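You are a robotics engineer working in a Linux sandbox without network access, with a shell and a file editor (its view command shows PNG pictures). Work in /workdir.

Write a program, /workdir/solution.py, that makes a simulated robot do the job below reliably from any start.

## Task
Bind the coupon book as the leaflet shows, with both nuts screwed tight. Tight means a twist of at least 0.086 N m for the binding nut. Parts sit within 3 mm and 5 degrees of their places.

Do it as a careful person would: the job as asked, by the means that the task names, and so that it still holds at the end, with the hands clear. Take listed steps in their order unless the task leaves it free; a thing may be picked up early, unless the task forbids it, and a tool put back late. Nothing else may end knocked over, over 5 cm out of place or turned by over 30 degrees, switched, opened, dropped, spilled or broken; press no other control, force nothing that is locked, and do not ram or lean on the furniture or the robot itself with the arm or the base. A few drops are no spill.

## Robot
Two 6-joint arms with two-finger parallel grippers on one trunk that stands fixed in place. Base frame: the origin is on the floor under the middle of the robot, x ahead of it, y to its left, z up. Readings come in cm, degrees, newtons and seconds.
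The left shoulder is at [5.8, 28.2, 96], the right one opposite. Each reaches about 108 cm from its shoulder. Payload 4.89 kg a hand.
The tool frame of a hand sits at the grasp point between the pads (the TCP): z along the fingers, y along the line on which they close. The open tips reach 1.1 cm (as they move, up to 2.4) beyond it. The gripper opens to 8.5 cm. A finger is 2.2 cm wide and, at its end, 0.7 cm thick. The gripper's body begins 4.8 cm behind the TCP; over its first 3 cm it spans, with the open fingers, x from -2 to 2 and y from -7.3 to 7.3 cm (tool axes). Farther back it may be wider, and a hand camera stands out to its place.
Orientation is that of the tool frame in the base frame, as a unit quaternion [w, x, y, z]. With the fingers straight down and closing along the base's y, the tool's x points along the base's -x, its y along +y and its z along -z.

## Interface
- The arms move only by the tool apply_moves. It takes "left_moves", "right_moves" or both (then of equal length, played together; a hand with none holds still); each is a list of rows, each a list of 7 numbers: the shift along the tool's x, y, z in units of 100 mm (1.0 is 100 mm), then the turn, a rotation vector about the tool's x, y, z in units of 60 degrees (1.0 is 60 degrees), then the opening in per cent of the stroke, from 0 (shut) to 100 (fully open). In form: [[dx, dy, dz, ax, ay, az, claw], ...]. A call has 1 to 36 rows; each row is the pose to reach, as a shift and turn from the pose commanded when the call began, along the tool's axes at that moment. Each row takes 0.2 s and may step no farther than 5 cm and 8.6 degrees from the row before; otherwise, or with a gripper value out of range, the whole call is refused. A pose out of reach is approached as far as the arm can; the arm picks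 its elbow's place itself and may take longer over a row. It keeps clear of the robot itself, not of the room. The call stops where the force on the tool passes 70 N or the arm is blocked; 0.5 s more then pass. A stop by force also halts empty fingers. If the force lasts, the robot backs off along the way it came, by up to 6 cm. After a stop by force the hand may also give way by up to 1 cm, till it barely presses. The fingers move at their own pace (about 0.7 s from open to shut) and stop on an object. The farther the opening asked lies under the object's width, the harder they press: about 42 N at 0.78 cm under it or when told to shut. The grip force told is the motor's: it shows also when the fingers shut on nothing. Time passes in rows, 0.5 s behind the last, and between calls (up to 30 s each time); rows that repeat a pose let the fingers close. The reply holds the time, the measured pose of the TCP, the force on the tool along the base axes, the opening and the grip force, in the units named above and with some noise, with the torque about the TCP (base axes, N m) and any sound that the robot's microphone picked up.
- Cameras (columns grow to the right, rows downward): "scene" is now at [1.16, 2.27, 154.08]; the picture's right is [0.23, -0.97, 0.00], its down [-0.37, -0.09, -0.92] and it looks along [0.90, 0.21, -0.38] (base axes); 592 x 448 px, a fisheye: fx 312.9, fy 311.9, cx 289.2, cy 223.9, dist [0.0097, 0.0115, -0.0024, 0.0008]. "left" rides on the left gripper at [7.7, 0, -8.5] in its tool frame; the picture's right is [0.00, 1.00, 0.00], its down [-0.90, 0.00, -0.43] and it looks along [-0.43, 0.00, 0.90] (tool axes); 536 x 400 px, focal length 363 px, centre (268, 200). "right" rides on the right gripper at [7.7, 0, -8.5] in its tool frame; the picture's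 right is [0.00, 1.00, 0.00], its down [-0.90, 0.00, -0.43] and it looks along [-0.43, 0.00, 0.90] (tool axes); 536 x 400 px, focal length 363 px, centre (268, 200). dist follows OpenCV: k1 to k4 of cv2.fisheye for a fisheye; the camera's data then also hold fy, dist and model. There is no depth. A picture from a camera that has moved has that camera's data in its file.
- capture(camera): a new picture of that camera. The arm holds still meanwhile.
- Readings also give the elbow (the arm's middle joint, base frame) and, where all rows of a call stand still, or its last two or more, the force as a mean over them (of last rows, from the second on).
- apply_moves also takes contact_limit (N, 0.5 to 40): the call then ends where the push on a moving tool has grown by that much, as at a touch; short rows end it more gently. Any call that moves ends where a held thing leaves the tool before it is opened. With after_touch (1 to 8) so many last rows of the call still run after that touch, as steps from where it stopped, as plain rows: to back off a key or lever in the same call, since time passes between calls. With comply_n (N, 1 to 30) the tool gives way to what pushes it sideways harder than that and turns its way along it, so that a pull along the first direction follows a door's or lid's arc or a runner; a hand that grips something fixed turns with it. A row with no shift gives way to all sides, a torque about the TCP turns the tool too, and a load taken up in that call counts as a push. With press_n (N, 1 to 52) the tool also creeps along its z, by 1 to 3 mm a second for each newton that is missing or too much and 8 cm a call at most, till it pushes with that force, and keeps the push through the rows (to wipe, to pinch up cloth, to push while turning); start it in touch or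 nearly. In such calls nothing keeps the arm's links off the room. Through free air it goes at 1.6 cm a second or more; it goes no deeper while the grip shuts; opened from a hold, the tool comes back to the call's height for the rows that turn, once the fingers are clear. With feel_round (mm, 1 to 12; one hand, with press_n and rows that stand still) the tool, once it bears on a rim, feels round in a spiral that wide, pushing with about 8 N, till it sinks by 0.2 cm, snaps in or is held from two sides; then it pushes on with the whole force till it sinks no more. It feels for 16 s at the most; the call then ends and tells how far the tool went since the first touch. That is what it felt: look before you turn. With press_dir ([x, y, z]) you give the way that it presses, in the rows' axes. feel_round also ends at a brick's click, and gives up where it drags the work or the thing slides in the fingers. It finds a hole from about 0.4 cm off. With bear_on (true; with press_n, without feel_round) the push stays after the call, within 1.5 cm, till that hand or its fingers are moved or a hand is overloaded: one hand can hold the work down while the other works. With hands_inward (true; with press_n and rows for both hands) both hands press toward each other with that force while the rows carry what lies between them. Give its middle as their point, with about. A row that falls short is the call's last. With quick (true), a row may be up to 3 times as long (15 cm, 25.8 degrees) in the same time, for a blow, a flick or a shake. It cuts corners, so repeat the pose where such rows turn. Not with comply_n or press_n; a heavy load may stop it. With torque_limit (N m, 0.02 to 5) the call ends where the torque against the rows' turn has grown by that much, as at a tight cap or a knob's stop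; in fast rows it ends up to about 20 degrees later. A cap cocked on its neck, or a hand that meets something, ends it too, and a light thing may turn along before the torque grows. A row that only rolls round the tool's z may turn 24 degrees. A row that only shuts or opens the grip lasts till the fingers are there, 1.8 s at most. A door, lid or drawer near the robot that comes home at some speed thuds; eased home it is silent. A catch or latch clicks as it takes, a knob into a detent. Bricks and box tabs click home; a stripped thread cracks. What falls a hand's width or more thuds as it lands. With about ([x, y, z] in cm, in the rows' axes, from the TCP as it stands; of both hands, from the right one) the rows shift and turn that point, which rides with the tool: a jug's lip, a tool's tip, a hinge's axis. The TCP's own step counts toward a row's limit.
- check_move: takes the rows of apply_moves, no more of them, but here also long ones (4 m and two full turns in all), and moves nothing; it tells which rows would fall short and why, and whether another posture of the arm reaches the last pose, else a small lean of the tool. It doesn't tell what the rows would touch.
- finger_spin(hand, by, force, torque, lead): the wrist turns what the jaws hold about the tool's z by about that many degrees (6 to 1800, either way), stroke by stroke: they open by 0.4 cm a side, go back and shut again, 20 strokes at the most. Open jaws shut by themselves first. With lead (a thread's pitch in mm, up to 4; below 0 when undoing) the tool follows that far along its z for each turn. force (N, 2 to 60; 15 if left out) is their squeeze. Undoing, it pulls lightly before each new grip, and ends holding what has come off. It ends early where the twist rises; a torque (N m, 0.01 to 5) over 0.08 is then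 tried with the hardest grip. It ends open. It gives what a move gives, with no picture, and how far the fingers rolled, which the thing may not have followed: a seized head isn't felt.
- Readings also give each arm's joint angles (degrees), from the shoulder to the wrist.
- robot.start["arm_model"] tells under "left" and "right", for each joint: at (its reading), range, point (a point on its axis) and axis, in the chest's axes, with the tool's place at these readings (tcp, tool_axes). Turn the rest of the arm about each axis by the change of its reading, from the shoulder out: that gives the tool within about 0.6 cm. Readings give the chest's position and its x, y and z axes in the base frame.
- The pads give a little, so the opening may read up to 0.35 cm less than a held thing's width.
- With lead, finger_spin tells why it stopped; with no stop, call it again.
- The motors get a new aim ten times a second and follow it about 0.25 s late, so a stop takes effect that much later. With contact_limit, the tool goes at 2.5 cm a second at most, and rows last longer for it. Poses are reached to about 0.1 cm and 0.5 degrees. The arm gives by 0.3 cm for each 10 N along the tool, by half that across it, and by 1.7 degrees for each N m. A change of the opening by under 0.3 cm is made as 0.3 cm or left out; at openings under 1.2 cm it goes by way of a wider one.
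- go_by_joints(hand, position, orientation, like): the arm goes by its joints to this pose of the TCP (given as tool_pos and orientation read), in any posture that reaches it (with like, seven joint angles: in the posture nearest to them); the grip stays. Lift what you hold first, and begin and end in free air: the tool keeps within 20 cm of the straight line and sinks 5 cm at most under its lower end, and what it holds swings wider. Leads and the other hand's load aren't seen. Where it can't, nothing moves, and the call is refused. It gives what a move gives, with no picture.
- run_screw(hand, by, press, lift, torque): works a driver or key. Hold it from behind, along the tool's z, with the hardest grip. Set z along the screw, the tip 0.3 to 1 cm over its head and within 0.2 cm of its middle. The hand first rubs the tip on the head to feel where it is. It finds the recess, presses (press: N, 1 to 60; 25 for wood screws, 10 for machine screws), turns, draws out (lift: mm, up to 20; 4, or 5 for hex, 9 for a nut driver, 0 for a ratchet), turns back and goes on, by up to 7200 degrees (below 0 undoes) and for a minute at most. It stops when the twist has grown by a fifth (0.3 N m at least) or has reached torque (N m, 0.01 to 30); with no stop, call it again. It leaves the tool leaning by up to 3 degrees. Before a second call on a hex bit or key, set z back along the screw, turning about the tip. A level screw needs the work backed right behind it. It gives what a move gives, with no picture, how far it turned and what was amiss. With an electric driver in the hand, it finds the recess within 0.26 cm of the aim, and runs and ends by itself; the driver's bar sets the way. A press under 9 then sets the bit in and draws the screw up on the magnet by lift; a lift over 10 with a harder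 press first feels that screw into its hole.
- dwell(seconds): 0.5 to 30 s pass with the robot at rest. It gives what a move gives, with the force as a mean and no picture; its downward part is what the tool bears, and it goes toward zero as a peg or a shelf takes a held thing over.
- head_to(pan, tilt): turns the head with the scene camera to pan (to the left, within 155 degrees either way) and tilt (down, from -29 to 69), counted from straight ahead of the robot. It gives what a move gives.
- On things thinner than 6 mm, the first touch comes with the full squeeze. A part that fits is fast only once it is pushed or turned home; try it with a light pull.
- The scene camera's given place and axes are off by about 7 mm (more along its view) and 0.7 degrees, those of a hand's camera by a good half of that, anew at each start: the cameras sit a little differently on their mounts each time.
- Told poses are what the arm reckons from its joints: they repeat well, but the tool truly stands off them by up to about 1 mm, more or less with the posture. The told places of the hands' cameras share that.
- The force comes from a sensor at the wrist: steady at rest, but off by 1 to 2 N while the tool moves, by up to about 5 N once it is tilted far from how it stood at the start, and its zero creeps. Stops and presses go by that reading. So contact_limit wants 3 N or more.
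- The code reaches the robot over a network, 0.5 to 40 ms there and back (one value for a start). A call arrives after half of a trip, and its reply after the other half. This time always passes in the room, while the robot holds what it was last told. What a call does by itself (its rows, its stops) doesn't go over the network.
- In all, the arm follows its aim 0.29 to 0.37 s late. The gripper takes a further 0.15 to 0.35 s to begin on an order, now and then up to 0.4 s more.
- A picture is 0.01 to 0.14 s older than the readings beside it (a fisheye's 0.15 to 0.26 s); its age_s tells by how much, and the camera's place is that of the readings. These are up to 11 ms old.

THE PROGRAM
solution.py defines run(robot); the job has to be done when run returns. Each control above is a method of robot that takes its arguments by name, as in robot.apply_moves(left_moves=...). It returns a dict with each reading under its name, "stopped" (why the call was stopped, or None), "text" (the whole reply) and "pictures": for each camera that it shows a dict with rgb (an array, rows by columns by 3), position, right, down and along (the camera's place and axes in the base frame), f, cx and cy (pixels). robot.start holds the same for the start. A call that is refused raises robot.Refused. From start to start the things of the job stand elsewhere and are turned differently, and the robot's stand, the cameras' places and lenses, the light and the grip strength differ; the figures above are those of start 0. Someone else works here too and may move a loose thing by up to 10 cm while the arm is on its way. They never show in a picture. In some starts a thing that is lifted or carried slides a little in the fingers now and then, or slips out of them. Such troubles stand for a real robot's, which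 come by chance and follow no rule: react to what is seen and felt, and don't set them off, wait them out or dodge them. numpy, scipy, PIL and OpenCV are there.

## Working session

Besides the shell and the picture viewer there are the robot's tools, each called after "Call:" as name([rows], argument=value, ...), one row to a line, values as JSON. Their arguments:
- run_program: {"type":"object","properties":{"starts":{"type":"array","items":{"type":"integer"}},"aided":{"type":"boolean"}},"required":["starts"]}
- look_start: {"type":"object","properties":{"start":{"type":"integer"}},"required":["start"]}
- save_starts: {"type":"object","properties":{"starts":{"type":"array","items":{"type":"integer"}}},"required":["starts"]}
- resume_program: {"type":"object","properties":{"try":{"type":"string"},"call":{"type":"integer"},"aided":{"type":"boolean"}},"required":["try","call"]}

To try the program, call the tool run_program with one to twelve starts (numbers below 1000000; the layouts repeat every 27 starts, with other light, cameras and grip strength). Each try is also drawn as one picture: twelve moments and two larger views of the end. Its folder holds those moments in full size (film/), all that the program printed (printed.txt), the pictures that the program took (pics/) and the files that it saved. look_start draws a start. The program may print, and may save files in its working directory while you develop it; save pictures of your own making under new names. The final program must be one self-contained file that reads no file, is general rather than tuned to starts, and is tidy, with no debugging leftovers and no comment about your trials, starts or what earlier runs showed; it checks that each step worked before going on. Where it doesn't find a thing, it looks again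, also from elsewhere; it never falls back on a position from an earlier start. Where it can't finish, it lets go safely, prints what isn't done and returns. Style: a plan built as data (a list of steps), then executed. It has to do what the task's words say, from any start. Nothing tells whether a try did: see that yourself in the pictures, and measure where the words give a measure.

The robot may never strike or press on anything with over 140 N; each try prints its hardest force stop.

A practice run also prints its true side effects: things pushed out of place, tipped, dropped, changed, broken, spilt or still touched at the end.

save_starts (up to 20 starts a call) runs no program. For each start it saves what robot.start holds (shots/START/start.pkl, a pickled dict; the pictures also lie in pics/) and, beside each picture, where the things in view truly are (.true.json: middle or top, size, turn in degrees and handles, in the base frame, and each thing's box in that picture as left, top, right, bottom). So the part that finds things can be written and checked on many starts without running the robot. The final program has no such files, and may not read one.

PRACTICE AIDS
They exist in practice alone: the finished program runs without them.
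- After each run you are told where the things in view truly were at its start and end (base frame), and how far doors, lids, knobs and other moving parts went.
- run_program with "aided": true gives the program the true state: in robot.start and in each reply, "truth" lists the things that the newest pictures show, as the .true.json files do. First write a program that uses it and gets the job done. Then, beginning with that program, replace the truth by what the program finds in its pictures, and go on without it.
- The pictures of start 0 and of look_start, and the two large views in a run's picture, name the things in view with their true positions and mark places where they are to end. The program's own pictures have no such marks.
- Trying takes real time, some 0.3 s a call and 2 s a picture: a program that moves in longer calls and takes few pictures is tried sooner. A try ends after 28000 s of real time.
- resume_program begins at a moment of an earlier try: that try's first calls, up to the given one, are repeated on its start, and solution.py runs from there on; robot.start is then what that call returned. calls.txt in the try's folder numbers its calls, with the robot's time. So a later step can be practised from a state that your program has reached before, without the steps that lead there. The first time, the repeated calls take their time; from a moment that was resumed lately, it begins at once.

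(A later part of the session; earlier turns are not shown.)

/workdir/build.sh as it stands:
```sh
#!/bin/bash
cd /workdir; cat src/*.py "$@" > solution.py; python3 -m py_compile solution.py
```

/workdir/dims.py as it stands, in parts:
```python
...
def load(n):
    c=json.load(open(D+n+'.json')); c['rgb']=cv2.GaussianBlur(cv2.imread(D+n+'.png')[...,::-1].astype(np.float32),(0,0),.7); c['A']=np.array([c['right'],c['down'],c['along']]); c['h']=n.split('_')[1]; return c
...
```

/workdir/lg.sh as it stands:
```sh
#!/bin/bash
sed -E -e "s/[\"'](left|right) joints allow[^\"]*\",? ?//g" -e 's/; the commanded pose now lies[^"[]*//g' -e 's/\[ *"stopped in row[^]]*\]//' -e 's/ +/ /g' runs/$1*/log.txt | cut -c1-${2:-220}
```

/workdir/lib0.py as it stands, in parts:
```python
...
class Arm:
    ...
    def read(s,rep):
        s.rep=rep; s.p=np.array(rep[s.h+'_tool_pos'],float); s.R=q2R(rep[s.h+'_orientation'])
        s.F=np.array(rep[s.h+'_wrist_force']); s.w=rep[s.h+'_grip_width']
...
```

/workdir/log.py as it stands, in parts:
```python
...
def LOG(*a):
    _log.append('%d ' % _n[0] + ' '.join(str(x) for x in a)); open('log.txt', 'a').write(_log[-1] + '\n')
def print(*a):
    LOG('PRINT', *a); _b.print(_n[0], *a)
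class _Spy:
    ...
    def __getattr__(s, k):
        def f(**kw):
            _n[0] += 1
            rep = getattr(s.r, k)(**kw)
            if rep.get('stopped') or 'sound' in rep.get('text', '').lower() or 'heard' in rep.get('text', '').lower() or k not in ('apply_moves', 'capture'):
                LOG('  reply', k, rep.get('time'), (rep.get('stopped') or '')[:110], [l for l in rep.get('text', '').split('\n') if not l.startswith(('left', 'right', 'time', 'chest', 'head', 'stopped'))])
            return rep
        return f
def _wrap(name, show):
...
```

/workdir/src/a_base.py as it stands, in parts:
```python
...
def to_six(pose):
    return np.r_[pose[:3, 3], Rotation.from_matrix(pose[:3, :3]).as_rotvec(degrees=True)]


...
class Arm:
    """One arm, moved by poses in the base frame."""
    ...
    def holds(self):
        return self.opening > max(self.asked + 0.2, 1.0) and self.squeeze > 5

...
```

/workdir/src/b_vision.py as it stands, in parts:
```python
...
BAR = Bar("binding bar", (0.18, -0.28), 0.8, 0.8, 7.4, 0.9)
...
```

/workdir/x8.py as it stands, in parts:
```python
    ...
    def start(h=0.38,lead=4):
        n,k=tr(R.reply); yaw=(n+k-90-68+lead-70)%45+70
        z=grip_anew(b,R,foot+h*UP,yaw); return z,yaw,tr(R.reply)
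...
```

View /workdir/v/end29.png

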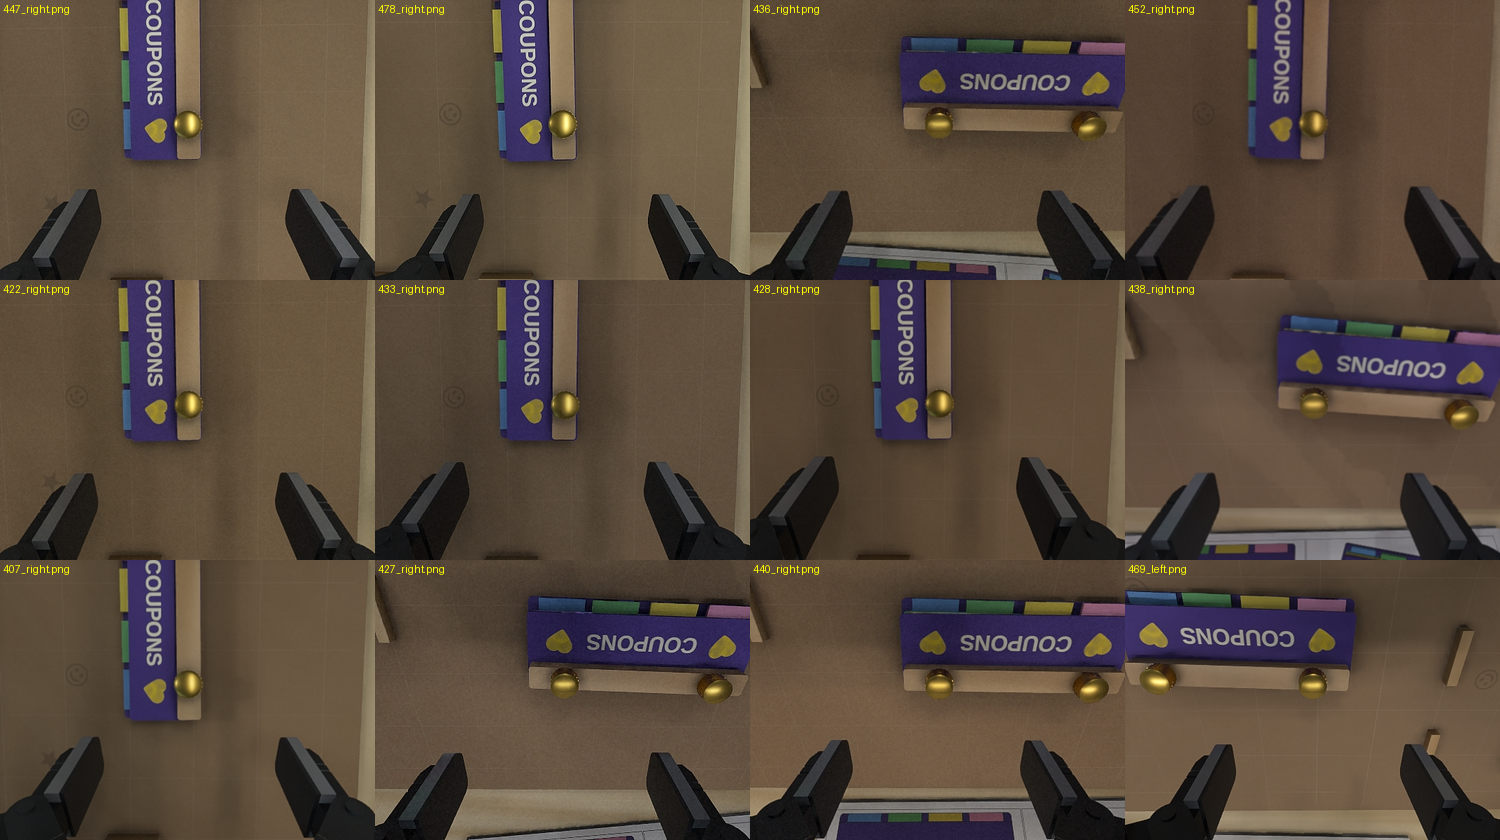

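```bash
cd /workdir; for s in 108 133 119 125; do echo "== $s"; ./lg.sh 029_start$s 260 | awk '/STEP put the binding bar/{p=1} /STEP screw the first/{p=0} p' ; done; grep -il crack runs/029*/log.txt; grep -ho "[a-zA-Z ,]*\(heard\|[Ss]ound\)[a-zA-Z :,]*" runs/029*/log.txt | sort | uniq -c
```

```text
== 108
150 STEP put the binding bar on the posts 257.1
150 choose_grip binding bar ('right', (-1, 15, 1.8, 0), False)
154 see_plate binding bar True [ 86.16 -41.29 75.46 -0.55 0.57 29.48]
157 PRINT Trying to put the binding bar on the posts: the fingers missed the binding bar.
163 is_seated binding bar False [ 80.69 -14.84 74.87 0. -0. 0.03]
165 measure_book True [ 80.74 -14.78 74.85 0. -0. 0.11] set()
165 is_seated binding bar False [ 80.74 -14.78 74.85 0. -0. 0.11]
165 choose_grip binding bar ('right', (1, 15, 1.8, 0), False)
167 see_plate binding bar False [ 86.16 -41.29 75.46 -0.55 0.57 29.48]
169 see_plate binding bar False [ 86.16 -41.29 75.46 -0.55 0.57 29.48]
171 see_plate binding bar True [ 89.44 -36.71 75.44 -0.57 1.86 24.87]
171 choose_grip binding bar ('right', (1, 15, 1.8, 0), False)
173 see_plate binding bar True [ 89.46 -36.75 75.45 0.28 0.92 24.86]
176 close_on [ 0.02 0.02 -0.03] 1.6 20.5 [-0.8 -0.8 1.4]
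178 see_load [ 1.39 -0. 2.29] [ 89.48 -36.71 80.05 0.55 -0.25 24.62] 1.6 21.0 [-0.1 -0.9 1.2]
180 see_load [1.33 0.03 2.4 ] [ 76.64 -18.15 85.17 -1.36 -0.16 0.41] 1.6 20.1 [-0.1 -0.7 2.2]
180 measure_book True [ 80.71 -14.78 74.83 0. -0. 0.05] set()
183 see_load [1.35 0.02 2.43] [ 80.7 -14.84 78.56 0.25 0.94 0.07] 1.6 20.2 [ 0.2 -1.5 1.3]
184 stir_down True [-0.04 -0.03 -0.02]
185 see_load [1.32 0.02 2.4 ] [ 80.67 -14.84 77.74 0.37 2.61 0.09] 1.6 20.3 [ 0.1 -1.2 1.4]
191 is_seated binding bar True [ 80.73 -14.79 74.83 0. -0. 0.03]
== 133
154 STEP put the binding bar on the posts 256.4
154 choose_grip binding bar ('right', (1, 15, 1.8, 0), False)
157 see_plate binding bar True [ 87.59 -41.62 75.53 0.34 -0.03 -37.31]
160 PRINT Trying to put the binding bar on the posts: the fingers missed the binding bar.
165 is_seated binding bar False [ 80.74 -14.76 74.86 -0. -0. -0.09]
167 measure_book True [ 80.7 -14.83 74.87 -0. -0. -0.25] set()
167 is_seated binding bar False [ 80.7 -14.83 74.87 -0. -0. -0.25]
167 choose_grip binding bar ('right', (-1, 15, 1.8, 0), False)
170 see_plate binding bar False [ 87.59 -41.62 75.53 0.34 -0.03 -37.31]
173 see_plate binding bar False [ 87.59 -41.62 75.53 0.34 -0.03 -37.31]
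175 see_plate binding bar True [ 87.09 -32.61 75.59 -1.81 -2.84 -35.67]
175 choose_grip binding bar ('right', (-1, 15, 1.8, 0), False)
178 see_plate binding bar True [ 87.06 -32.62 75.49 -0.96 -2.3 -35.91]
181 close_on [0.01 0.02 0.07] 1.58 24.8 [ 0.6 -0.2 2.1]
183 see_load [ 1.39 -0.08 2.33] [ 87.07 -32.64 80.07 -1.1 -0.38 -36.53] 1.58 24.7 [0.4 0.2 0.4]
186 see_load [1.44 0.03 2.35] [ 76.32 -18.03 84.18 1.09 -0.32 179.85] 1.58 24.1 [-0.4 0. -0.9]
186 measure_book True [ 80.74 -14.84 74.83 -0. -0. -0.18] set()
189 see_load [1.44 0. 2.33] [ 80.68 -14.79 78.6 1.18 -0.31 179.84] 1.58 24.3 [-0.8 0. 0.3]
191 see_load [1.41 0.01 2.33] [ 80.75 -14.86 78.6 -2.18 0.19 179.87] 1.58 24.5 [-0.6 -0.5 0. ]
192 stir_down True [ 0.01 -0.03 0.01]
193 see_load [1.47 0.02 2.33] [ 80.77 -14.85 77.77 -2.62 -0.03 179.81] 1.58 24.6 [-0.5 -0.1 -0.1]
199 is_seated binding bar True [ 80.74 -14.85 74.84 0. -0. -0.21]
== 119
154 STEP put the binding bar on the posts 242.3
154 choose_grip binding bar ('right', (-1, 0, 1.8, 0), False)
157 see_plate binding bar True [ 88.8 -32.11 75.56 -1.18 1.81 -63.76]
160 close_on [-0.03 -0.03 -0.06] 1.61 18.9 [-0.1 0.8 0.1]
162 see_load [ 1.86 -0.05 1.76] [ 88.79 -32.18 80.09 0.42 1.44 -63.54] 1.61 19.4 [-0.8 -0.3 -0.8]
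163 reply apply_moves 260.8 stopped in row 8 (right hand): the held thing left the tool; the commanded pose is now the measured one []
163 PRINT Trying to put the binding bar on the posts: the binding bar slipped out of the fingers.
168 is_seated binding bar False [80.78 -4.9 74.86 -0. 0. 0.41]
170 measure_book True [80.69 -4.81 74.8 0. 0. 0.35] set()
170 is_seated binding bar False [80.69 -4.81 74.8 0. 0. 0.35]
170 choose_grip binding bar ('right', (-1, 15, 1.8, 0), False)
172 see_plate binding bar True [ 82.07 -27.85 75.42 1.6 2.54 -82.92]
172 choose_grip binding bar ('right', (-1, 15, 1.8, 0), False)
174 see_plate binding bar True [ 82.04 -27.84 75.51 0.62 1.63 -82.81]
177 close_on [-0.05 -0.02 -0. ] 1.61 18.8 [ 0.2 -0.6 0.1]
179 see_load [ 1.33 -0.02 2.34] [ 82.1 -27.88 79.99 0.19 1.05 -82.65] 1.61 19.1 [-0.5 -0.2 -0.2]
181 see_load [ 1.28 -0.07 2.32] [ 75.9 -8.06 85.46 -0.07 0.46 -179.54] 1.61 19.0 [-0.8 -1.4 -1. ]
181 measure_book True [80.67 -4.79 74.81 0. -0. 0.37] set()
184 see_load [ 1.25 -0.04 2.29] [ 80.69 -4.8 78.49 -1.86 0.92 -179.43] 1.61 18.7 [-1. -1.2 -0.3]
185 stir_down True [-0. -0.02 -0.04]
186 see_load [ 1.38 -0.05 2.27] [ 80.68 -4.72 77.74 0.85 0.61 -179.45] 1.61 19.3 [-0.1 -1. -0.5]
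192 is_seated binding bar True [80.69 -4.8 74.79 -0. 0. 0.27]
== 125
148 STEP put the binding bar on the posts 252.3
148 choose_grip binding bar ('right', (1, 15, 1.8, 0), False)
151 see_plate binding bar True [ 86.11 -41.02 75.54 0.53 0.99 4.47]
154 close_on [-0.07 -0. 0.01] 1.59 20.0 [-2. 0.4 -0.7]
156 see_load [1.38 0.02 2.3 ] [ 86.1 -41.04 80.16 0.38 0.47 3.99] 1.59 19.9 [-1. 0.2 -0.9]
157 reply apply_moves 268.6 stopped in row 7 (right hand): the held thing left the tool; the commanded pose is now the measured one []
157 PRINT Trying to put the binding bar on the posts: the binding bar slipped out of the fingers.
162 is_seated binding bar False [80.77 -9.92 74.93 0. -0. -0.24]
164 measure_book True [80.75 -9.81 74.92 0. -0. -0.14] set()
164 is_seated binding bar False [80.75 -9.81 74.92 0. -0. -0.14]
164 choose_grip binding bar ('right', (1, 15, 1.8, 0), False)
166 see_plate binding bar True [ 82.62 -31.5 75.67 1.24 -2.6 3.02]
166 choose_grip binding bar ('right', (1, 15, 1.8, 0), False)
168 see_plate binding bar True [ 82.64 -31.51 75.54 0.29 -1.01 2.98]
171 close_on [-0.03 -0.01 -0.04] 1.59 19.5 [-1.8 0.2 0.4]
173 see_load [1.41 0.02 2.27] [ 82.59 -31.49 80.09 0.58 0.84 3.04] 1.59 19.5 [-1.2 0.6 0. ]
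175 see_load [1.42 0.01 2.26] [ 75.53 -12.79 84.69 0.03 -1.25 0.1 ] 1.59 18.9 [-1.2 -0.1 -0.4]
175 measure_book True [80.74 -9.8 74.91 -0. -0. -0.12] set()
178 see_load [ 1.41 -0. 2.24] [80.79 -9.82 78.68 0.48 0.95 -0.32] 1.59 19.1 [-1.1 0.8 -0.5]
180 see_load [ 1.42 -0.02 2.24] [80.79 -9.83 78.66 -0.34 -0.29 -0.29] 1.59 20.0 [-1. 0.3 -0.5]
182 see_load [ 1.41 -0.02 2.24] [80.78 -9.84 78.65 -0.27 -0.45 -0.29] 1.59 19.3 [-1.4 0.4 -0.4]
183 stir_down True [ 0.01 -0.03 -0.01]
184 see_load [ 1.43 -0.01 2.25] [80.78 -9.84 77.8 -0.37 -0.23 -0.3 ] 1.59 19.7 [-1.5 0.7 -0.1]
190 is_seated binding bar True [80.72 -9.8 74.9 0. 0. -0.13]
```

```bash
cd /workdir; ./lg.sh 029_start122 260 | awk '/STEP put the green/{p=1} /STEP put the yellow/{p=0} p'; echo; ./lg.sh 029_start116 260 | awk '/STEP screw the second/{p=1} p' | grep -v "  roll"; cat runs/029_start116/calls.txt | sed -n 280,292p
```

```text
64 STEP put the green coupon on the posts 122.7
64 choose_grip green coupon ('right', (1, 15, 1.8, 0), False)
67 see_plate green coupon True [ 69.43 -21.35 75.63 0.46 -0.31 -0.48]
70 close_on [0.03 0.03 0.04] 5.67 27.2 [0. 0.9 2.5]
71 reply apply_moves 136.1 stopped in row 6 (right hand): the held thing left the tool; the commanded pose is now the measured one []
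71 PRINT Trying to put the green coupon on the posts: the green coupon slipped out of the fingers.
76 is_seated green coupon False [80.72 0.12 74.87 0. 0. 0.18]
78 measure_book True [80.67 0.18 74.8 0. 0. -0.51] set()
78 is_seated green coupon False [80.67 0.18 74.8 0. 0. -0.51]
78 choose_grip green coupon ('right', (1, 0, 1.8, 0), True)
80 see_plate green coupon True [ 69.39 -21.33 75.62 0.48 -0.3 -0.97]
80 choose_grip green coupon ('right', (1, 25, 1.8, 0), False)
82 see_plate green coupon True [ 69.37 -21.3 75.61 0.27 0.07 -1.02]
85 close_on [ 0.05 -0.03 -0.01] 5.67 26.6 [-0.6 1.4 1.8]
87 see_load [1.41 1.99 2.23] [ 69.29 -21.35 79.92 0.35 2.53 -1.39] 5.67 26.6 [-1.2 1.6 -0.2]
89 see_load [1.42 1.97 2.23] [74.66 -4.23 83.85 -0.01 -0. -0.31] 5.67 25.9 [-1.1 0.1 1. ]
89 measure_book True [80.65 0.13 74.85 0. 0. -0.58] set()
92 see_load [1.43 1.95 2.23] [80.6 0.15 77.9 -0.07 -0.23 -0.68] 5.67 26.7 [-1.1 1.1 1.7]
94 see_load [1.42 2.02 2.28] [80.72 0.15 77.89 0.02 -0.26 -0.7 ] 5.67 27.1 [-1.4 1.7 2.1]
96 see_load [1.46 1.99 2.23] [80.62 0.06 77.88 -0.15 0.29 -0.71] 5.67 26.0 [-0.9 2.4 2.2]
97 stir_down True [-0.01 -0.04 0.01]
98 see_load [1.42 2.01 2.26] [80.63 0.07 77.06 -0.05 0.33 -0.69] 5.67 26.4 [-0.6 1.1 2. ]
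104 is_seated green coupon True [80.64 0.12 74.84 -0. 0. -0.56]

274 STEP screw the second nut tight 491.9
274 choose_post 1 right
280 hole_seen False [ 0.09 -0.05 0.99]
280 hole_seen False [-0.04 0.04 -1. ]
280 hole_seen False [ 0.09 -0.05 0.99]
280 hole_seen False [-0.04 0.04 -1. ]
280 see_nut True right [ 96.7 -26.64 75.1 ] [-0. 0. 1.]
280 straight_grip right None
280 righting_grip right [ 96.32 -26.64 77.27] [ 0. -10. 0.] -9.999983274557882
282 find_cap [-0.02 -0. 0. ]
285 close_on [-0.02 -0.02 -0.05] 1.8 16.8 [ 0.1 -0.8 -0.6]
288 reply apply_moves 516.2 stopped in row 5 (right hand): the held thing left the tool; the commanded pose is now the measured one []
288 PRINT Trying to screw the second nut tight: the binding nut slipped out of the fingers.
293 find_cap [ 0.11 -0.03 0. ]
293 find_cap None
293 measure_book True [85.44 -9.72 74.8 0. 0. -1.74] {0}
293 choose_post 1 right
299 hole_seen False [-0.03 0. 1. ]
299 hole_seen False [ 0.02 0.01 -1. ]
299 hole_seen False [-0.03 0. 1. ]
299 hole_seen False [ 0.02 0.01 -1. ]
299 see_nut True right [ 90.46 -26.76 75.14] [-0. 0. 1.]
299 straight_grip right (array([ 90.46, -26.76, 77.39]), array([0., 0., 0.]))
301 find_cap [-0.01 -0.02 0. ]
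304 close_on [ 0.03 0.02 -0.03] 1.8 17.1 [-0.3 -0.8 -0.2]
308 nut_slide -0.06473478096011297
308 find_cap None
308 measure_book True [85.47 -9.74 74.8 0. -0. -1.75] {0}
311 reply apply_moves 559.8 stopped in row 9 (right hand): the force on the tool changed by as much as was asked; the commanded pose now l []
311 set_on_post [-0.03 -0. 2.79] 44.2
313 roll 230.0 False [ 85.33 -14.71 80. ] -115 [-3.5 -1.6 8.2] 0.02
318 grip_anew [ 85.32 -14.74 77.7 ] [ 85.33 -14.75 80.16] 1.8 0.015
320 roll 230.0 False [ 85.33 -14.71 80.12] -115 [-1.4 -0.7 7.2] 0.03
325 grip_anew [ 85.32 -14.74 77.65] [ 85.33 -14.76 80.14] 1.76 0.01
327 roll 230.0 False [ 85.33 -14.74 80.09] -115 [-1.9 -0.5 7. ] 0.02
332 grip_anew [ 85.32 -14.74 77.6 ] [ 85.33 -14.74 80.11] 1.76 0.015
334 roll 230.0 False [ 85.37 -14.76 80.07] -115 [-2. -0.9 6.5] 0.0
339 grip_anew [ 85.32 -14.74 77.55] [ 85.3 -14.76 80.1 ] 1.8 0.005
341 roll 230.0 False [ 85.3 -14.79 80.06] -115 [-1.5 0.1 7.1] 0.04
346 grip_anew [ 85.32 -14.74 77.5 ] [ 85.33 -14.72 80.04] 1.8 0.015
348 roll 230.0 False [ 85.34 -14.75 80. ] -115 [-2.9 -3.1 6.5] 0.01
353 grip_anew [ 85.32 -14.74 77.45] [ 85.3 -14.76 79.96] 1.8 0.005
355 roll 230.0 False [ 85.32 -14.77 79.92] -115 [-3.2 -0.8 6.8] 0.04
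360 grip_anew [ 85.32 -14.74 77.39] [ 85.35 -14.76 79.93] 1.76 0.02
362 roll 230.0 False [ 85.36 -14.72 79.88] -115 [-3.3 -1.3 8.7] 0.03
367 grip_anew [ 85.32 -14.74 77.34] [ 85.26 -14.73 79.81] 1.8 0.0
369 reply apply_moves 697.0 stopped in row 18 (right hand): the torque grew by the amount asked; the commanded pose is now the measured on []
369 roll 230.0 True [ 85.29 -14.85 79.8 ] -74 [ 0.2 0.1 -0.5] -0.07
373 reply apply_moves 706.2 stopped in row 12 (right hand): the force on the tool changed by as much as was asked; the commanded pose now []
373 touch [ 85.32 -14.74 76.8 ] [ 85.33 -14.76 76.8 ] [-1. -0.6 -0.2]
376 grip_anew [ 85.32 -14.74 77.18] [ 85.34 -14.78 79.64] 1.87 0.01
380 feel_twist -2 0.17 0.18/0.36/87/7 None
382 find_cap [ 0.11 -0.03 0. ]
382 find_cap [ 0.06 -0.03 0. ]
382 measure_book True [85.38 -9.72 74.8 0. 0. -1.75] {0, 1}
388 hole_seen False [-0.08 -0.02 1. ]
388 hole_seen False [ 0.08 0.01 -1. ]
388 hole_seen False [-0.08 -0.02 1. ]
388 hole_seen False [ 0.08 0.01 -1. ]
388 see_nut True right [ 85.32 -14.75 77.36] [-0. -0. 1.]
388 nut_height 0.0
388 PRINT A nut is tight, with a twist of 0.170 N m.
388 STEP leave the book where it lay 727.6
390 find_cap [ 0.11 -0.04 0. ]
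390 find_cap [ 0.04 -0.03 0. ]
390 measure_book True [85.38 -9.73 74.8 0. 0. -1.61] {0, 1}
394 close_on [ 0.01 0. -0. ] 1.6 19.8 [-0.1 0.2 0. ]
400 find_cap [ 0.11 -0.01 0. ]
400 find_cap [ 0.05 -0.02 0. ]
400 measure_book True [85.75 -9.79 74.8 0. 0. -0.85] {0, 1}
400 slide_book [85.74 -9.78 74.81 -0. -0. -0.75] [85.75 -9.79 74.8 0. 0. -0.85]
402 cpu 32.139043173
280 503.9 s capture
281 506.2 s apply_moves
282 506.2 s capture
283 507.7 s apply_moves
284 509.7 s apply_moves
285 511.5 s apply_moves
286 513.1 s apply_moves
287 514.9 s apply_moves
288 516.2 s apply_moves
289 518.0 s apply_moves
290 519.2 s apply_moves
291 520.9 s apply_moves
292 525.7 s apply_moves
```

```bash
cd /workdir; cat > x10.py <<'EOF'


# ---- experiment: drop things on purpose while they are carried
_rng = [None]
_plan = {}
_since = [0, None]
_follow = Arm.follow
def _follow2(s, poses, **o):
    if _rng[0] is None:
        _rng[0] = np.random.default_rng(int(abs(s.robot.start['pictures']['left']['rgb'].astype(float).sum())) % 100000 + SEED)
    rng = _rng[0]
    if s.load and s.holds() and not o:
        thing = s.load[0]
        if _since[1] is not thing:
            _since[:] = [0, thing]
        if thing not in _plan:
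            p = 0.3 if thing is BAR else 0.45
            _plan[thing] = rng.choice([1, 1, 1, 1, 1, 1, 2, 3]) if rng.random() < p else None
        moving = np.linalg.norm(poses[-1][:3, 3] - s.aim[:3, 3]) > 0.5
        if moving:
            if _plan[thing] == _since[0]:
                _plan[thing] = None
                k = rng.integers(1, max(len(poses) - 1, 2))
                _follow(s, poses[:k])
                asked = s.asked
                s.asked = s.opening + 1.0
                _follow(s, [s.aim] * 3)
                s.asked = asked
                _follow(s, [s.aim] * 4)
                LOG('DROP', thing.name, _since[0], k, len(poses), to_six(s.pose @ s.load[1]))
                return True
            _since[0] += 1
    elif not s.load:
        _since[:] = [0, None]
    return _follow(s, poses, **o)
Arm.follow = _follow2
SEED = 1
EOF
python3 - <<'EOF'
import re
s=open('/workdir/log.py').read()
s=s.replace("""            return rep
        return f""","""            odd = [x for x in rep if x not in s.start and x not in ('stopped', 'text', 'pictures', 'truth')]
            if odd: LOG('  odd', {x: rep[x] for x in odd})
            return rep
        return f""")
open('/workdir/log.py','w').write(s)
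EOF
./build.sh log.py x10.py; python3 -c "
import pickle
d=pickle.load(open('/workdir/shots/1/start.pkl','rb'));print(d.keys());print(d.get('text'))"
```

```text
dict_keys(['stopped', 'text', 'time', 'left_tool_pos', 'left_orientation', 'left_wrist_force', 'left_moment', 'left_grip_width', 'left_grasp_force', 'left_joint angles', 'left_elbow', 'right_tool_pos', 'right_orientation', 'right_wrist_force', 'right_moment', 'right_grip_width', 'right_grasp_force', 'right_joint angles', 'right_elbow', 'chest position', 'chest axes', 'head pan, tilt', 'pictures', 'arm_model'])
time: 0.0
left_tool_pos: [67.03, 15.18, 100.39]
left_orientation: [0.001, 0.0, 1.0, 0.0]
left_wrist_force: [0.0, 0.0, 0.0]
left_moment: [0.0, 0.0, 0.0]
left_grip_width: 8.51
left_grasp_force: 0.0
left_joint angles: [12.1, 24.1, 0.0, 81.0, 105.2, 90.0, 12.1]
left_elbow: [22.9, 37.69, 134.79]
right_tool_pos: [68.98, -30.36, 99.89]
right_orientation: [0.0, 0.0, 1.0, 0.0]
right_wrist_force: [0.0, 0.0, 0.0]
right_moment: [0.0, 0.0, 0.0]
right_grip_width: 8.51
right_grasp_force: 0.0
right_joint angles: [-1.6, 21.0, 0.0, 86.2, 107.1, 90.0, -1.6]
right_elbow: [21.19, -41.68, 135.7]
chest position: [-0.01, -0.02, 96.02]
chest axes: [[1.0, -0.0004, 0.0], [0.0004, 1.0, 0.0], [0.0, 0.0, 1.0]]
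head pan, tilt: [-35.7, 37.1]
```

```bash
cd /workdir; sed -i 's/p = 0.3 if thing is BAR else 0.45/p = 0.6 if thing is BAR else 0.55/' x10.py; echo 'del PLAN[7:]' >> x10.py; ./build.sh log.py x10.py
```

```text
(no output)
```

Call:
run_program(starts=[0,1,2,3,4,5,7,9,10,12,15,26], aided=true)

```text
start 0: the program ran to its end; ended at 519 s after 294 calls; force stops 0; side effects: none; picture: runs/030_start0/film.png
truly, at the start (base frame, cm): blue coupon middle [76.3, 6.7, 75.6], turned -90.0 degrees; green coupon middle [67.4, -36.3, 75.6], turned -90.0 degrees; yellow coupon middle [67.5, 6.7, 75.6], turned -90.0 degrees; pink coupon middle [76.2, -36.3, 75.6], turned -90.0 degrees; front cover middle [85.5, 6.7, 75.6], turned -90.0 degrees; binding bar middle [86.2, -41.3, 75.0], turned -61.0 degrees; binding nut middle [94.8, -12.8, 75.0], turned -93.0 degrees; binding nut middle [93.1, -33.8, 75.2], turned 122.0 degrees; back cover middle [78.7, -14.8, 76.0], turned -90.0 degrees; brown work board middle [78.7, -14.8, 74.7], turned -90.0 degrees
truly, at the end (base frame, cm): pink coupon middle [79.7, -15.1, 75.6], turned -97.0 degrees; front cover middle [75.4, -9.9, 75.4], turned -87.0 degrees; binding bar middle [86.2, -41.3, 75.0], turned -61.0 degrees; brown work board middle [78.7, -14.8, 74.7], turned -90.0 degrees
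52 Trying to put the blue coupon on the posts: the blue coupon slipped out of the fingers.
66 Trying to put the blue coupon on the posts: the fingers missed the blue coupon.
108 Trying to put the green coupon on the posts: the green coupon slipped out of the fingers.
194 Trying to put the front cover on the posts: the front cover slipped out of the fingers.
211 Trying to put the front cover on the posts: the fingers missed the front cover.
223 Trying to put the front cover on the posts: the fingers missed the front cover.
235 Trying to put the front cover on the posts: the fingers missed the front cover.
250 Trying to put the front cover on the posts: the fingers missed the front cover.
263 Trying to put the front cover on the posts: the fingers missed the front cover.
277 Trying to put the front cover on the posts: the fingers missed the front cover.
289 Trying to put the front cover on the posts: the fingers missed the front cover.
292 Not done: put the front cover on the posts; put the binding bar on the posts.

start 1: the program ran to its end; ended at 531 s after 329 calls; force stops 0; side effects: none; picture: runs/030_start1/film.png
truly, at the start (base frame, cm): blue coupon middle [76.3, 1.7, 75.6], turned -90.0 degrees; green coupon middle [67.4, -41.3, 75.6], turned -90.0 degrees; yellow coupon middle [67.5, 1.7, 75.6], turned -90.0 degrees; pink coupon middle [76.2, -41.3, 75.6], turned -90.0 degrees; front cover middle [85.5, 1.7, 75.6], turned -90.0 degrees; binding bar middle [90.8, -40.2, 75.0], turned 120.0 degrees; binding nut middle [69.4, -18.7, 75.2], turned 80.0 degrees; binding nut middle [69.5, -23.8, 75.2], turned -21.0 degrees; back cover middle [78.7, -19.8, 76.0], turned -90.0 degrees; brown work board middle [78.7, -19.8, 74.7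], turned -90.0 degrees; coupon book leaflet middle [108.6, -19.1, 87.3], turned -94.0 degrees
truly, at the end (base frame, cm): blue coupon middle [78.7, -19.8, 75.0], turned -90.0 degrees; green coupon middle [78.7, -19.8, 75.2], turned -90.0 degrees; yellow coupon middle [78.7, -19.8, 75.4], turned -90.0 degrees; front cover middle [79.1, -19.9, 75.8], turned -90.0 degrees; binding bar middle [80.7, -19.9, 76.4], turned -90.0 degrees; binding nut middle [69.4, -18.7, 75.2], turned 80.0 degrees; binding nut middle [69.5, -23.8, 75.2], turned -21.0 degrees; back cover middle [78.7, -19.8, 76.0], turned -90.0 degrees; brown work board middle [78.7, -19.8, 74.7], turned -90.0 degrees
71 Trying to put the green coupon on the posts: the green coupon slipped out of the fingers.
86 Trying to put the green coupon on the posts: the fingers missed the green coupon.
106 Trying to put the green coupon on the posts: the posts are not where they were.
124 Trying to put the green coupon on the posts: no hand can get at the green coupon.
139 Trying to put the green coupon on the posts: no hand can get at the green coupon.
157 Trying to put the green coupon on the posts: the posts are not where they were.
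179 Trying to put the green coupon on the posts: the posts are not where they were.
224 Trying to put the yellow coupon on the posts: the yellow coupon slipped out of the fingers.

start 2: the program ran to its end; ended at 378 s after 231 calls; force stops 0; side effects: none; picture: runs/030_start2/film.png
truly, at the start (base frame, cm): blue coupon middle [81.3, 16.7, 75.6], turned -90.0 degrees; green coupon middle [72.4, -26.3, 75.6], turned -90.0 degrees; yellow coupon middle [72.5, 16.7, 75.6], turned -90.0 degrees; pink coupon middle [81.2, -26.3, 75.6], turned -90.0 degrees; front cover middle [90.5, 16.7, 75.6], turned -90.0 degrees; binding bar middle [74.3, -1.1, 75.0], turned 95.0 degrees; binding nut middle [92.8, -14.1, 75.2], turned 21.0 degrees; back cover middle [83.7, -4.8, 76.0], turned -90.0 degrees; brown work board middle [83.7, -4.8, 74.7], turned -90.0 degrees
truly, at the end (base frame, cm): blue coupon middle [83.6, -4.9, 75.0], turned -90.0 degrees; green coupon middle [83.7, -4.9, 75.2], turned -90.0 degrees; yellow coupon middle [83.7, -4.8, 75.4], turned -90.0 degrees; pink coupon middle [83.7, -4.8, 75.6], turned -90.0 degrees; front cover middle [84.1, -4.8, 75.8], turned -90.0 degrees; binding bar middle [85.6, -4.8, 76.4], turned 90.0 degrees; binding nut middle [92.8, -14.1, 75.2], turned 21.0 degrees
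52 Trying to put the blue coupon on the posts: the blue coupon slipped out of the fingers.
67 Trying to put the blue coupon on the posts: the fingers missed the blue coupon.
157 Trying to put the pink coupon on the posts: the pink coupon slipped out of the fingers.
196 Trying to put the binding bar on the posts: the binding bar slipped out of the fingers.

start 3: the program ran to its end; ended at 432 s after 274 calls; force stops 0; side effects: none; picture: runs/030_start3/film.png
truly, at the start (base frame, cm): blue coupon middle [76.3, 16.7, 75.6], turned -90.0 degrees; green coupon middle [67.4, -26.3, 75.6], turned -90.0 degrees; yellow coupon middle [67.5, 16.7, 75.6], turned -90.0 degrees; pink coupon middle [76.2, -26.3, 75.6], turned -90.0 degrees; front cover middle [85.5, 16.7, 75.6], turned -90.0 degrees; binding bar middle [89.0, -27.1, 75.0], turned -89.0 degrees; binding nut middle [90.7, -12.3, 75.2], turned 70.0 degrees; binding nut middle [68.6, 0.3, 75.2], turned 27.0 degrees; back cover middle [78.7, -4.8, 76.0], turned -90.0 degrees; brown work board middle [78.7, -4.8, 74.7], turned -90.0 degrees
truly, at the end (base frame, cm): blue coupon middle [79.4, -4.8, 75.0], turned -92.0 degrees; green coupon middle [79.4, -5.0, 75.2], turned -92.0 degrees; yellow coupon middle [79.3, -4.9, 75.4], turned -92.0 degrees; pink coupon middle [79.3, -4.9, 75.6], turned -91.0 degrees; front cover middle [79.7, -4.9, 75.8], turned -91.0 degrees; binding bar middle [81.4, -5.0, 76.4], turned -92.0 degrees; binding nut middle [90.7, -12.3, 75.2], turned 70.0 degrees; binding nut middle [68.6, 0.3, 75.2], turned 27.0 degrees
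50 Trying to put the blue coupon on the posts: the blue coupon slipped out of the fingers.
64 Trying to put the blue coupon on the posts: the fingers missed the blue coupon.
77 Trying to put the blue coupon on the posts: the fingers missed the blue coupon.
92 Trying to put the blue coupon on the posts: the fingers missed the blue coupon.
132 Trying to put the green coupon on the posts: the green coupon slipped out of the fingers.
245 Trying to put the binding bar on the posts: the binding bar slipped out of the fingers.

start 4: the program ran to its end; ended at 585 s after 361 calls; force stops 0; side effects: none; picture: runs/030_start4/film.png
truly, at the start (base frame, cm): blue coupon middle [76.3, 11.7, 75.6], turned -90.0 degrees; green coupon middle [67.4, -31.3, 75.6], turned -90.0 degrees; yellow coupon middle [67.5, 11.7, 75.6], turned -90.0 degrees; pink coupon middle [76.2, -31.3, 75.6], turned -90.0 degrees; front cover middle [85.5, 11.7, 75.6], turned -90.0 degrees; binding bar middle [86.7, -27.8, 75.0], turned -116.0 degrees; binding nut middle [67.2, -8.8, 75.2], turned 77.0 degrees; binding nut middle [69.6, -4.1, 75.2], turned -153.0 degrees; back cover middle [78.7, -9.8, 76.0], turned -90.0 degrees; brown work board middle [78.7, -9.8, 74.7], turned -90.0 degrees
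truly, at the end (base frame, cm): blue coupon middle [79.3, -9.8, 75.0], turned -91.0 degrees; green coupon middle [79.3, -9.8, 75.2], turned -91.0 degrees; yellow coupon middle [79.3, -9.9, 75.4], turned -92.0 degrees; pink coupon middle [79.3, -9.9, 75.6], turned -92.0 degrees; front cover middle [79.7, -9.8, 75.8], turned -92.0 degrees; binding bar middle [81.3, -9.9, 76.4], turned -92.0 degrees; binding nut middle [67.2, -8.8, 75.2], turned 77.0 degrees; binding nut middle [69.3, -4.2, 75.2], turned -153.0 degrees
52 Trying to put the blue coupon on the posts: the blue coupon slipped out of the fingers.
92 Trying to put the green coupon on the posts: the green coupon slipped out of the fingers.
106 Trying to put the green coupon on the posts: the fingers missed the green coupon.
123 Trying to put the green coupon on the posts: the green coupon slipped out of the fingers.
137 Trying to put the green coupon on the posts: the fingers missed the green coupon.
150 Trying to put the green coupon on the posts: the fingers missed the green coupon.
191 Trying to put the yellow coupon on the posts: the yellow coupon slipped out of the fingers.
205 Trying to put the yellow coupon on the posts: the fingers missed the yellow coupon.
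218 Trying to put the yellow coupon on the posts: the fingers missed the yellow coupon.
231 Trying to put the yellow coupon on the posts: the yellow coupon slipped out of the fingers.
246 Trying to put the yellow coupon on the posts: the fingers missed the yellow coupon.
332 Trying to put the binding bar on the posts: the binding bar slipped out of the fingers.

start 5: the program ran to its end; ended at 396 s after 249 calls; force stops 0; side effects: none; picture: runs/030_start5/film.png
truly, at the start (base frame, cm): blue coupon middle [86.3, 21.7, 75.6], turned -90.0 degrees; green coupon middle [77.4, -21.3, 75.6], turned -90.0 degrees; yellow coupon middle [77.5, 21.7, 75.6], turned -90.0 degrees; pink coupon middle [86.2, -21.3, 75.6], turned -90.0 degrees; front cover middle [95.5, 21.7, 75.6], turned -90.0 degrees; binding bar middle [92.9, -24.1, 75.0], turned -81.0 degrees; binding nut middle [84.7, -10.3, 75.2], turned -33.0 degrees; binding nut middle [72.2, 11.2, 74.9], turned -75.0 degrees; back cover middle [88.7, 0.2, 76.0], turned -90.0 degrees; brown work board middle [88.7, 0.2, 74.7], turned -90.0 degrees
truly, at the end (base frame, cm): blue coupon middle [88.7, 0.2, 75.0], turned -90.0 degrees; green coupon middle [88.8, 0.2, 75.2], turned -90.0 degrees; yellow coupon middle [88.7, 0.2, 75.4], turned -90.0 degrees; pink coupon middle [88.7, 0.1, 75.6], turned -90.0 degrees; front cover middle [89.1, 0.2, 75.8], turned -90.0 degrees; binding bar middle [90.8, 0.2, 76.4], turned -90.0 degrees; binding nut middle [72.2, 11.2, 74.9], turned -75.0 degrees
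50 Trying to put the blue coupon on the posts: the blue coupon slipped out of the fingers.
88 Trying to put the green coupon on the posts: the green coupon slipped out of the fingers.
130 Trying to put the yellow coupon on the posts: the yellow coupon slipped out of the fingers.
216 Trying to put the binding bar on the posts: the binding bar slipped out of the fingers.

start 7: the program ran to its end; ended at 414 s after 263 calls; force stops 0; side effects: none; picture: runs/030_start7/film.png
truly, at the start (base frame, cm): blue coupon middle [76.3, 16.7, 75.6], turned -90.0 degrees; green coupon middle [67.4, -26.3, 75.6], turned -90.0 degrees; yellow coupon middle [67.5, 16.7, 75.6], turned -90.0 degrees; pink coupon middle [76.2, -26.3, 75.6], turned -90.0 degrees; front cover middle [85.5, 16.7, 75.6], turned -90.0 degrees; binding bar middle [64.0, -6.2, 75.0], turned 84.0 degrees; binding nut middle [94.8, -24.1, 75.0], turned -160.0 degrees; binding nut middle [95.0, 19.4, 74.9], turned 49.0 degrees; back cover middle [78.7, -4.8, 76.0], turned -90.0 degrees; brown work board middle [78.7, -4.8, 74.7], turned -90.0 degrees
truly, at the end (base frame, cm): blue coupon middle [78.6, -4.7, 75.0], turned -91.0 degrees; green coupon middle [78.6, -4.7, 75.2], turned -91.0 degrees; yellow coupon middle [78.6, -4.7, 75.4], turned -91.0 degrees; pink coupon middle [78.6, -4.6, 75.6], turned -91.0 degrees; front cover middle [79.0, -4.7, 75.8], turned -91.0 degrees; binding bar middle [80.7, -4.7, 76.4], turned 89.0 degrees
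77 Trying to put the green coupon on the posts: the green coupon slipped out of the fingers.
121 Trying to put the yellow coupon on the posts: the yellow coupon slipped out of the fingers.
161 Trying to put the pink coupon on the posts: the pink coupon slipped out of the fingers.
228 Trying to put the binding bar on the posts: the binding bar caught on a post.

start 9: the program ran to its end; ended at 505 s after 300 calls; force stops 0; side effects: none; picture: runs/030_start9/film.png
truly, at the start (base frame, cm): blue coupon middle [86.3, 6.7, 75.6], turned -90.0 degrees; green coupon middle [77.4, -36.3, 75.6], turned -90.0 degrees; yellow coupon middle [77.5, 6.7, 75.6], turned -90.0 degrees; pink coupon middle [86.2, -36.3, 75.6], turned -90.0 degrees; front cover middle [95.5, 6.7, 75.6], turned -90.0 degrees; binding bar middle [96.4, -25.2, 75.0], turned 179.0 degrees; binding nut middle [93.1, -33.1, 75.2], turned -95.0 degrees; binding nut middle [79.5, -18.9, 75.2], turned 138.0 degrees
truly, at the end (base frame, cm): blue coupon middle [88.6, -14.9, 75.0], turned -90.0 degrees; green coupon middle [88.6, -14.8, 75.2], turned -90.0 degrees; yellow coupon middle [88.6, -14.9, 75.4], turned -90.0 degrees; pink coupon middle [88.6, -14.8, 75.6], turned -90.0 degrees; front cover middle [89.0, -14.9, 75.8], turned -90.0 degrees; binding bar middle [90.7, -14.8, 76.4], turned -90.0 degrees; binding nut middle [79.3, -19.0, 75.2], turned 136.0 degrees
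53 Trying to put the blue coupon on the posts: the blue coupon slipped out of the fingers.
67 Trying to put the blue coupon on the posts: the fingers missed the blue coupon.
104 Trying to put the green coupon on the posts: the green coupon slipped out of the fingers.
195 Trying to put the front cover on the posts: the posts are not where they were.
219 Trying to put the front cover on the posts: the posts are not where they were.
265 Trying to put the binding bar on the posts: the binding bar slipped out of the fingers.

start 10: the program ran to its end; ended at 329 s after 203 calls; force stops 0; side effects: none; picture: runs/030_start10/film.png
truly, at the start (base frame, cm): blue coupon middle [81.3, 6.7, 75.6], turned -90.0 degrees; green coupon middle [72.4, -36.3, 75.6], turned -90.0 degrees; yellow coupon middle [72.5, 6.7, 75.6], turned -90.0 degrees; pink coupon middle [81.2, -36.3, 75.6], turned -90.0 degrees; front cover middle [90.5, 6.7, 75.6], turned -90.0 degrees; binding bar middle [75.6, -12.8, 75.0], turned -80.0 degrees; binding nut middle [65.8, 5.0, 74.6], turned 89.0 degrees; back cover middle [83.7, -14.8, 76.0], turned -90.0 degrees; brown work board middle [83.7, -14.8, 74.7], turned -90.0 degrees
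truly, at the end (base frame, cm): front cover middle [84.1, -14.9, 75.8], turned -90.0 degrees; binding bar middle [85.7, -14.8, 76.4], turned -90.0 degrees
51 Trying to put the blue coupon on the posts: the blue coupon slipped out of the fingers.
113 Trying to put the yellow coupon on the posts: the yellow coupon slipped out of the fingers.
149 Trying to put the front cover on the posts: the front cover slipped out of the fingers.

start 12: the program ran to its end; ended at 671 s after 442 calls; force stops 0; side effects: none; picture: runs/030_start12/film.png
truly, at the start (base frame, cm): blue coupon middle [81.3, 1.7, 75.6], turned -90.0 degrees; green coupon middle [72.4, -41.3, 75.6], turned -90.0 degrees; yellow coupon middle [72.5, 1.7, 75.6], turned -90.0 degrees; pink coupon middle [81.2, -41.3, 75.6], turned -90.0 degrees; front cover middle [90.5, 1.7, 75.6], turned -90.0 degrees; binding bar middle [75.5, -20.6, 75.0], turned 97.0 degrees; binding nut middle [90.5, -30.1, 75.2], turned -168.0 degrees; binding nut middle [69.6, -17.5, 75.2], turned -34.0 degrees
truly, at the end (base frame, cm): blue coupon middle [84.3, -19.7, 75.0], turned -91.0 degrees; yellow coupon middle [84.3, -19.7, 75.4], turned -91.0 degrees; front cover middle [84.7, -19.7, 75.8], turned -91.0 degrees; binding bar middle [86.4, -19.7, 76.4], turned -92.0 degrees; binding nut middle [69.6, -17.5, 75.2], turned -34.0 degrees; brown work board middle [83.7, -19.8, 74.7], turned -90.0 degrees; back cover middle [84.3, -19.7, 76.0], turned -91.0 degrees
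51 Trying to put the blue coupon on the posts: the blue coupon slipped out of the fingers.
72 Trying to put the blue coupon on the posts: the blue coupon slipped out of the fingers.
132 Trying to put the blue coupon on the posts: the fingers missed the blue coupon.
193 Trying to put the blue coupon on the posts: the blue coupon slipped out of the fingers.
214 Trying to put the blue coupon on the posts: the fingers missed the blue coupon.
368 Trying to put the front cover on the posts: the front cover slipped out of the fingers.
409 Trying to put the binding bar on the posts: the binding bar slipped out of the fingers.

start 15: the program ran to its end; ended at 349 s after 217 calls; force stops 0; side effects: none; picture: runs/030_start15/film.png
truly, at the start (base frame, cm): blue coupon middle [81.3, 6.7, 75.6], turned -90.0 degrees; green coupon middle [72.4, -36.3, 75.6], turned -90.0 degrees; yellow coupon middle [72.5, 6.7, 75.6], turned -90.0 degrees; pink coupon middle [81.2, -36.3, 75.6], turned -90.0 degrees; front cover middle [90.5, 6.7, 75.6], turned -90.0 degrees; binding bar middle [93.7, -33.9, 75.0], turned -168.0 degrees; binding nut middle [66.9, -10.9, 74.9], turned 71.0 degrees; binding nut middle [93.7, -22.4, 75.2], turned -99.0 degrees; back cover middle [83.7, -14.8, 76.0], turned -90.0 degrees; brown work board middle [83.7, -14.8, 74.7], turned -90.0 degrees
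truly, at the end (base frame, cm): blue coupon middle [83.7, -14.8, 75.0], turned -90.0 degrees; green coupon middle [83.6, -14.9, 75.2], turned -90.0 degrees; yellow coupon middle [83.7, -14.8, 75.4], turned -90.0 degrees; pink coupon middle [83.7, -14.8, 75.6], turned -90.0 degrees; front cover middle [84.1, -14.9, 75.8], turned -90.0 degrees; binding bar middle [85.8, -14.8, 76.4], turned -90.0 degrees; binding nut middle [66.9, -10.9, 74.9], turned 71.0 degrees; binding nut middle [93.7, -22.4, 75.2], turned -99.0 degrees
74 Trying to put the green coupon on the posts: the green coupon slipped out of the fingers.
89 Trying to put the yellow coupon on the posts: the yellow coupon slipped out of the fingers.
101 Trying to put the yellow coupon on the posts: the fingers missed the yellow coupon.
184 Trying to put the binding bar on the posts: the binding bar slipped out of the fingers.

start 26: the program ran to its end; ended at 651 s after 335 calls; force stops 0; side effects: none; picture: runs/030_start26/film.png
truly, at the start (base frame, cm): blue coupon middle [86.3, 16.7, 75.6], turned -90.0 degrees; green coupon middle [77.4, -26.3, 75.6], turned -90.0 degrees; yellow coupon middle [77.5, 16.7, 75.6], turned -90.0 degrees; pink coupon middle [86.2, -26.3, 75.6], turned -90.0 degrees; front cover middle [95.5, 16.7, 75.6], turned -90.0 degrees; binding bar middle [74.9, -4.7, 75.0], turned -61.0 degrees; binding nut middle [82.9, -6.3, 75.2], turned 46.0 degrees; binding nut middle [91.2, -15.0, 75.2], turned 69.0 degrees
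truly, at the end (base frame, cm): blue coupon middle [88.7, -4.9, 75.0], turned -90.0 degrees; green coupon middle [88.6, -4.8, 75.2], turned -90.0 degrees; yellow coupon middle [88.7, -4.8, 75.4], turned -90.0 degrees; pink coupon middle [88.7, -4.9, 75.6], turned -90.0 degrees; front cover middle [89.1, -4.9, 75.8], turned -90.0 degrees; binding bar middle [85.1, -7.2, 75.4], turned -86.0 degrees; binding nut middle [82.9, -6.3, 75.2], turned 46.0 degrees
74 Trying to put the green coupon on the posts: the green coupon slipped out of the fingers.
153 Trying to put the binding bar on the posts: the binding bar slipped out of the fingers.
172 Trying to put the binding bar on the posts: no hand can get at the binding bar.
199 Trying to put the binding bar on the posts: no hand can get at the binding bar.
226 Trying to put the binding bar on the posts: no hand can get at the binding bar.
257 Trying to put the binding bar on the posts: no hand can get at the binding bar.
284 Trying to put the binding bar on the posts: no hand can get at the binding bar.
311 Trying to put the binding bar on the posts: no hand can get at the binding bar.
330 Trying to put the binding bar on the posts: no hand can get at the binding bar.
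333 Not done: put the binding bar on the posts.
```

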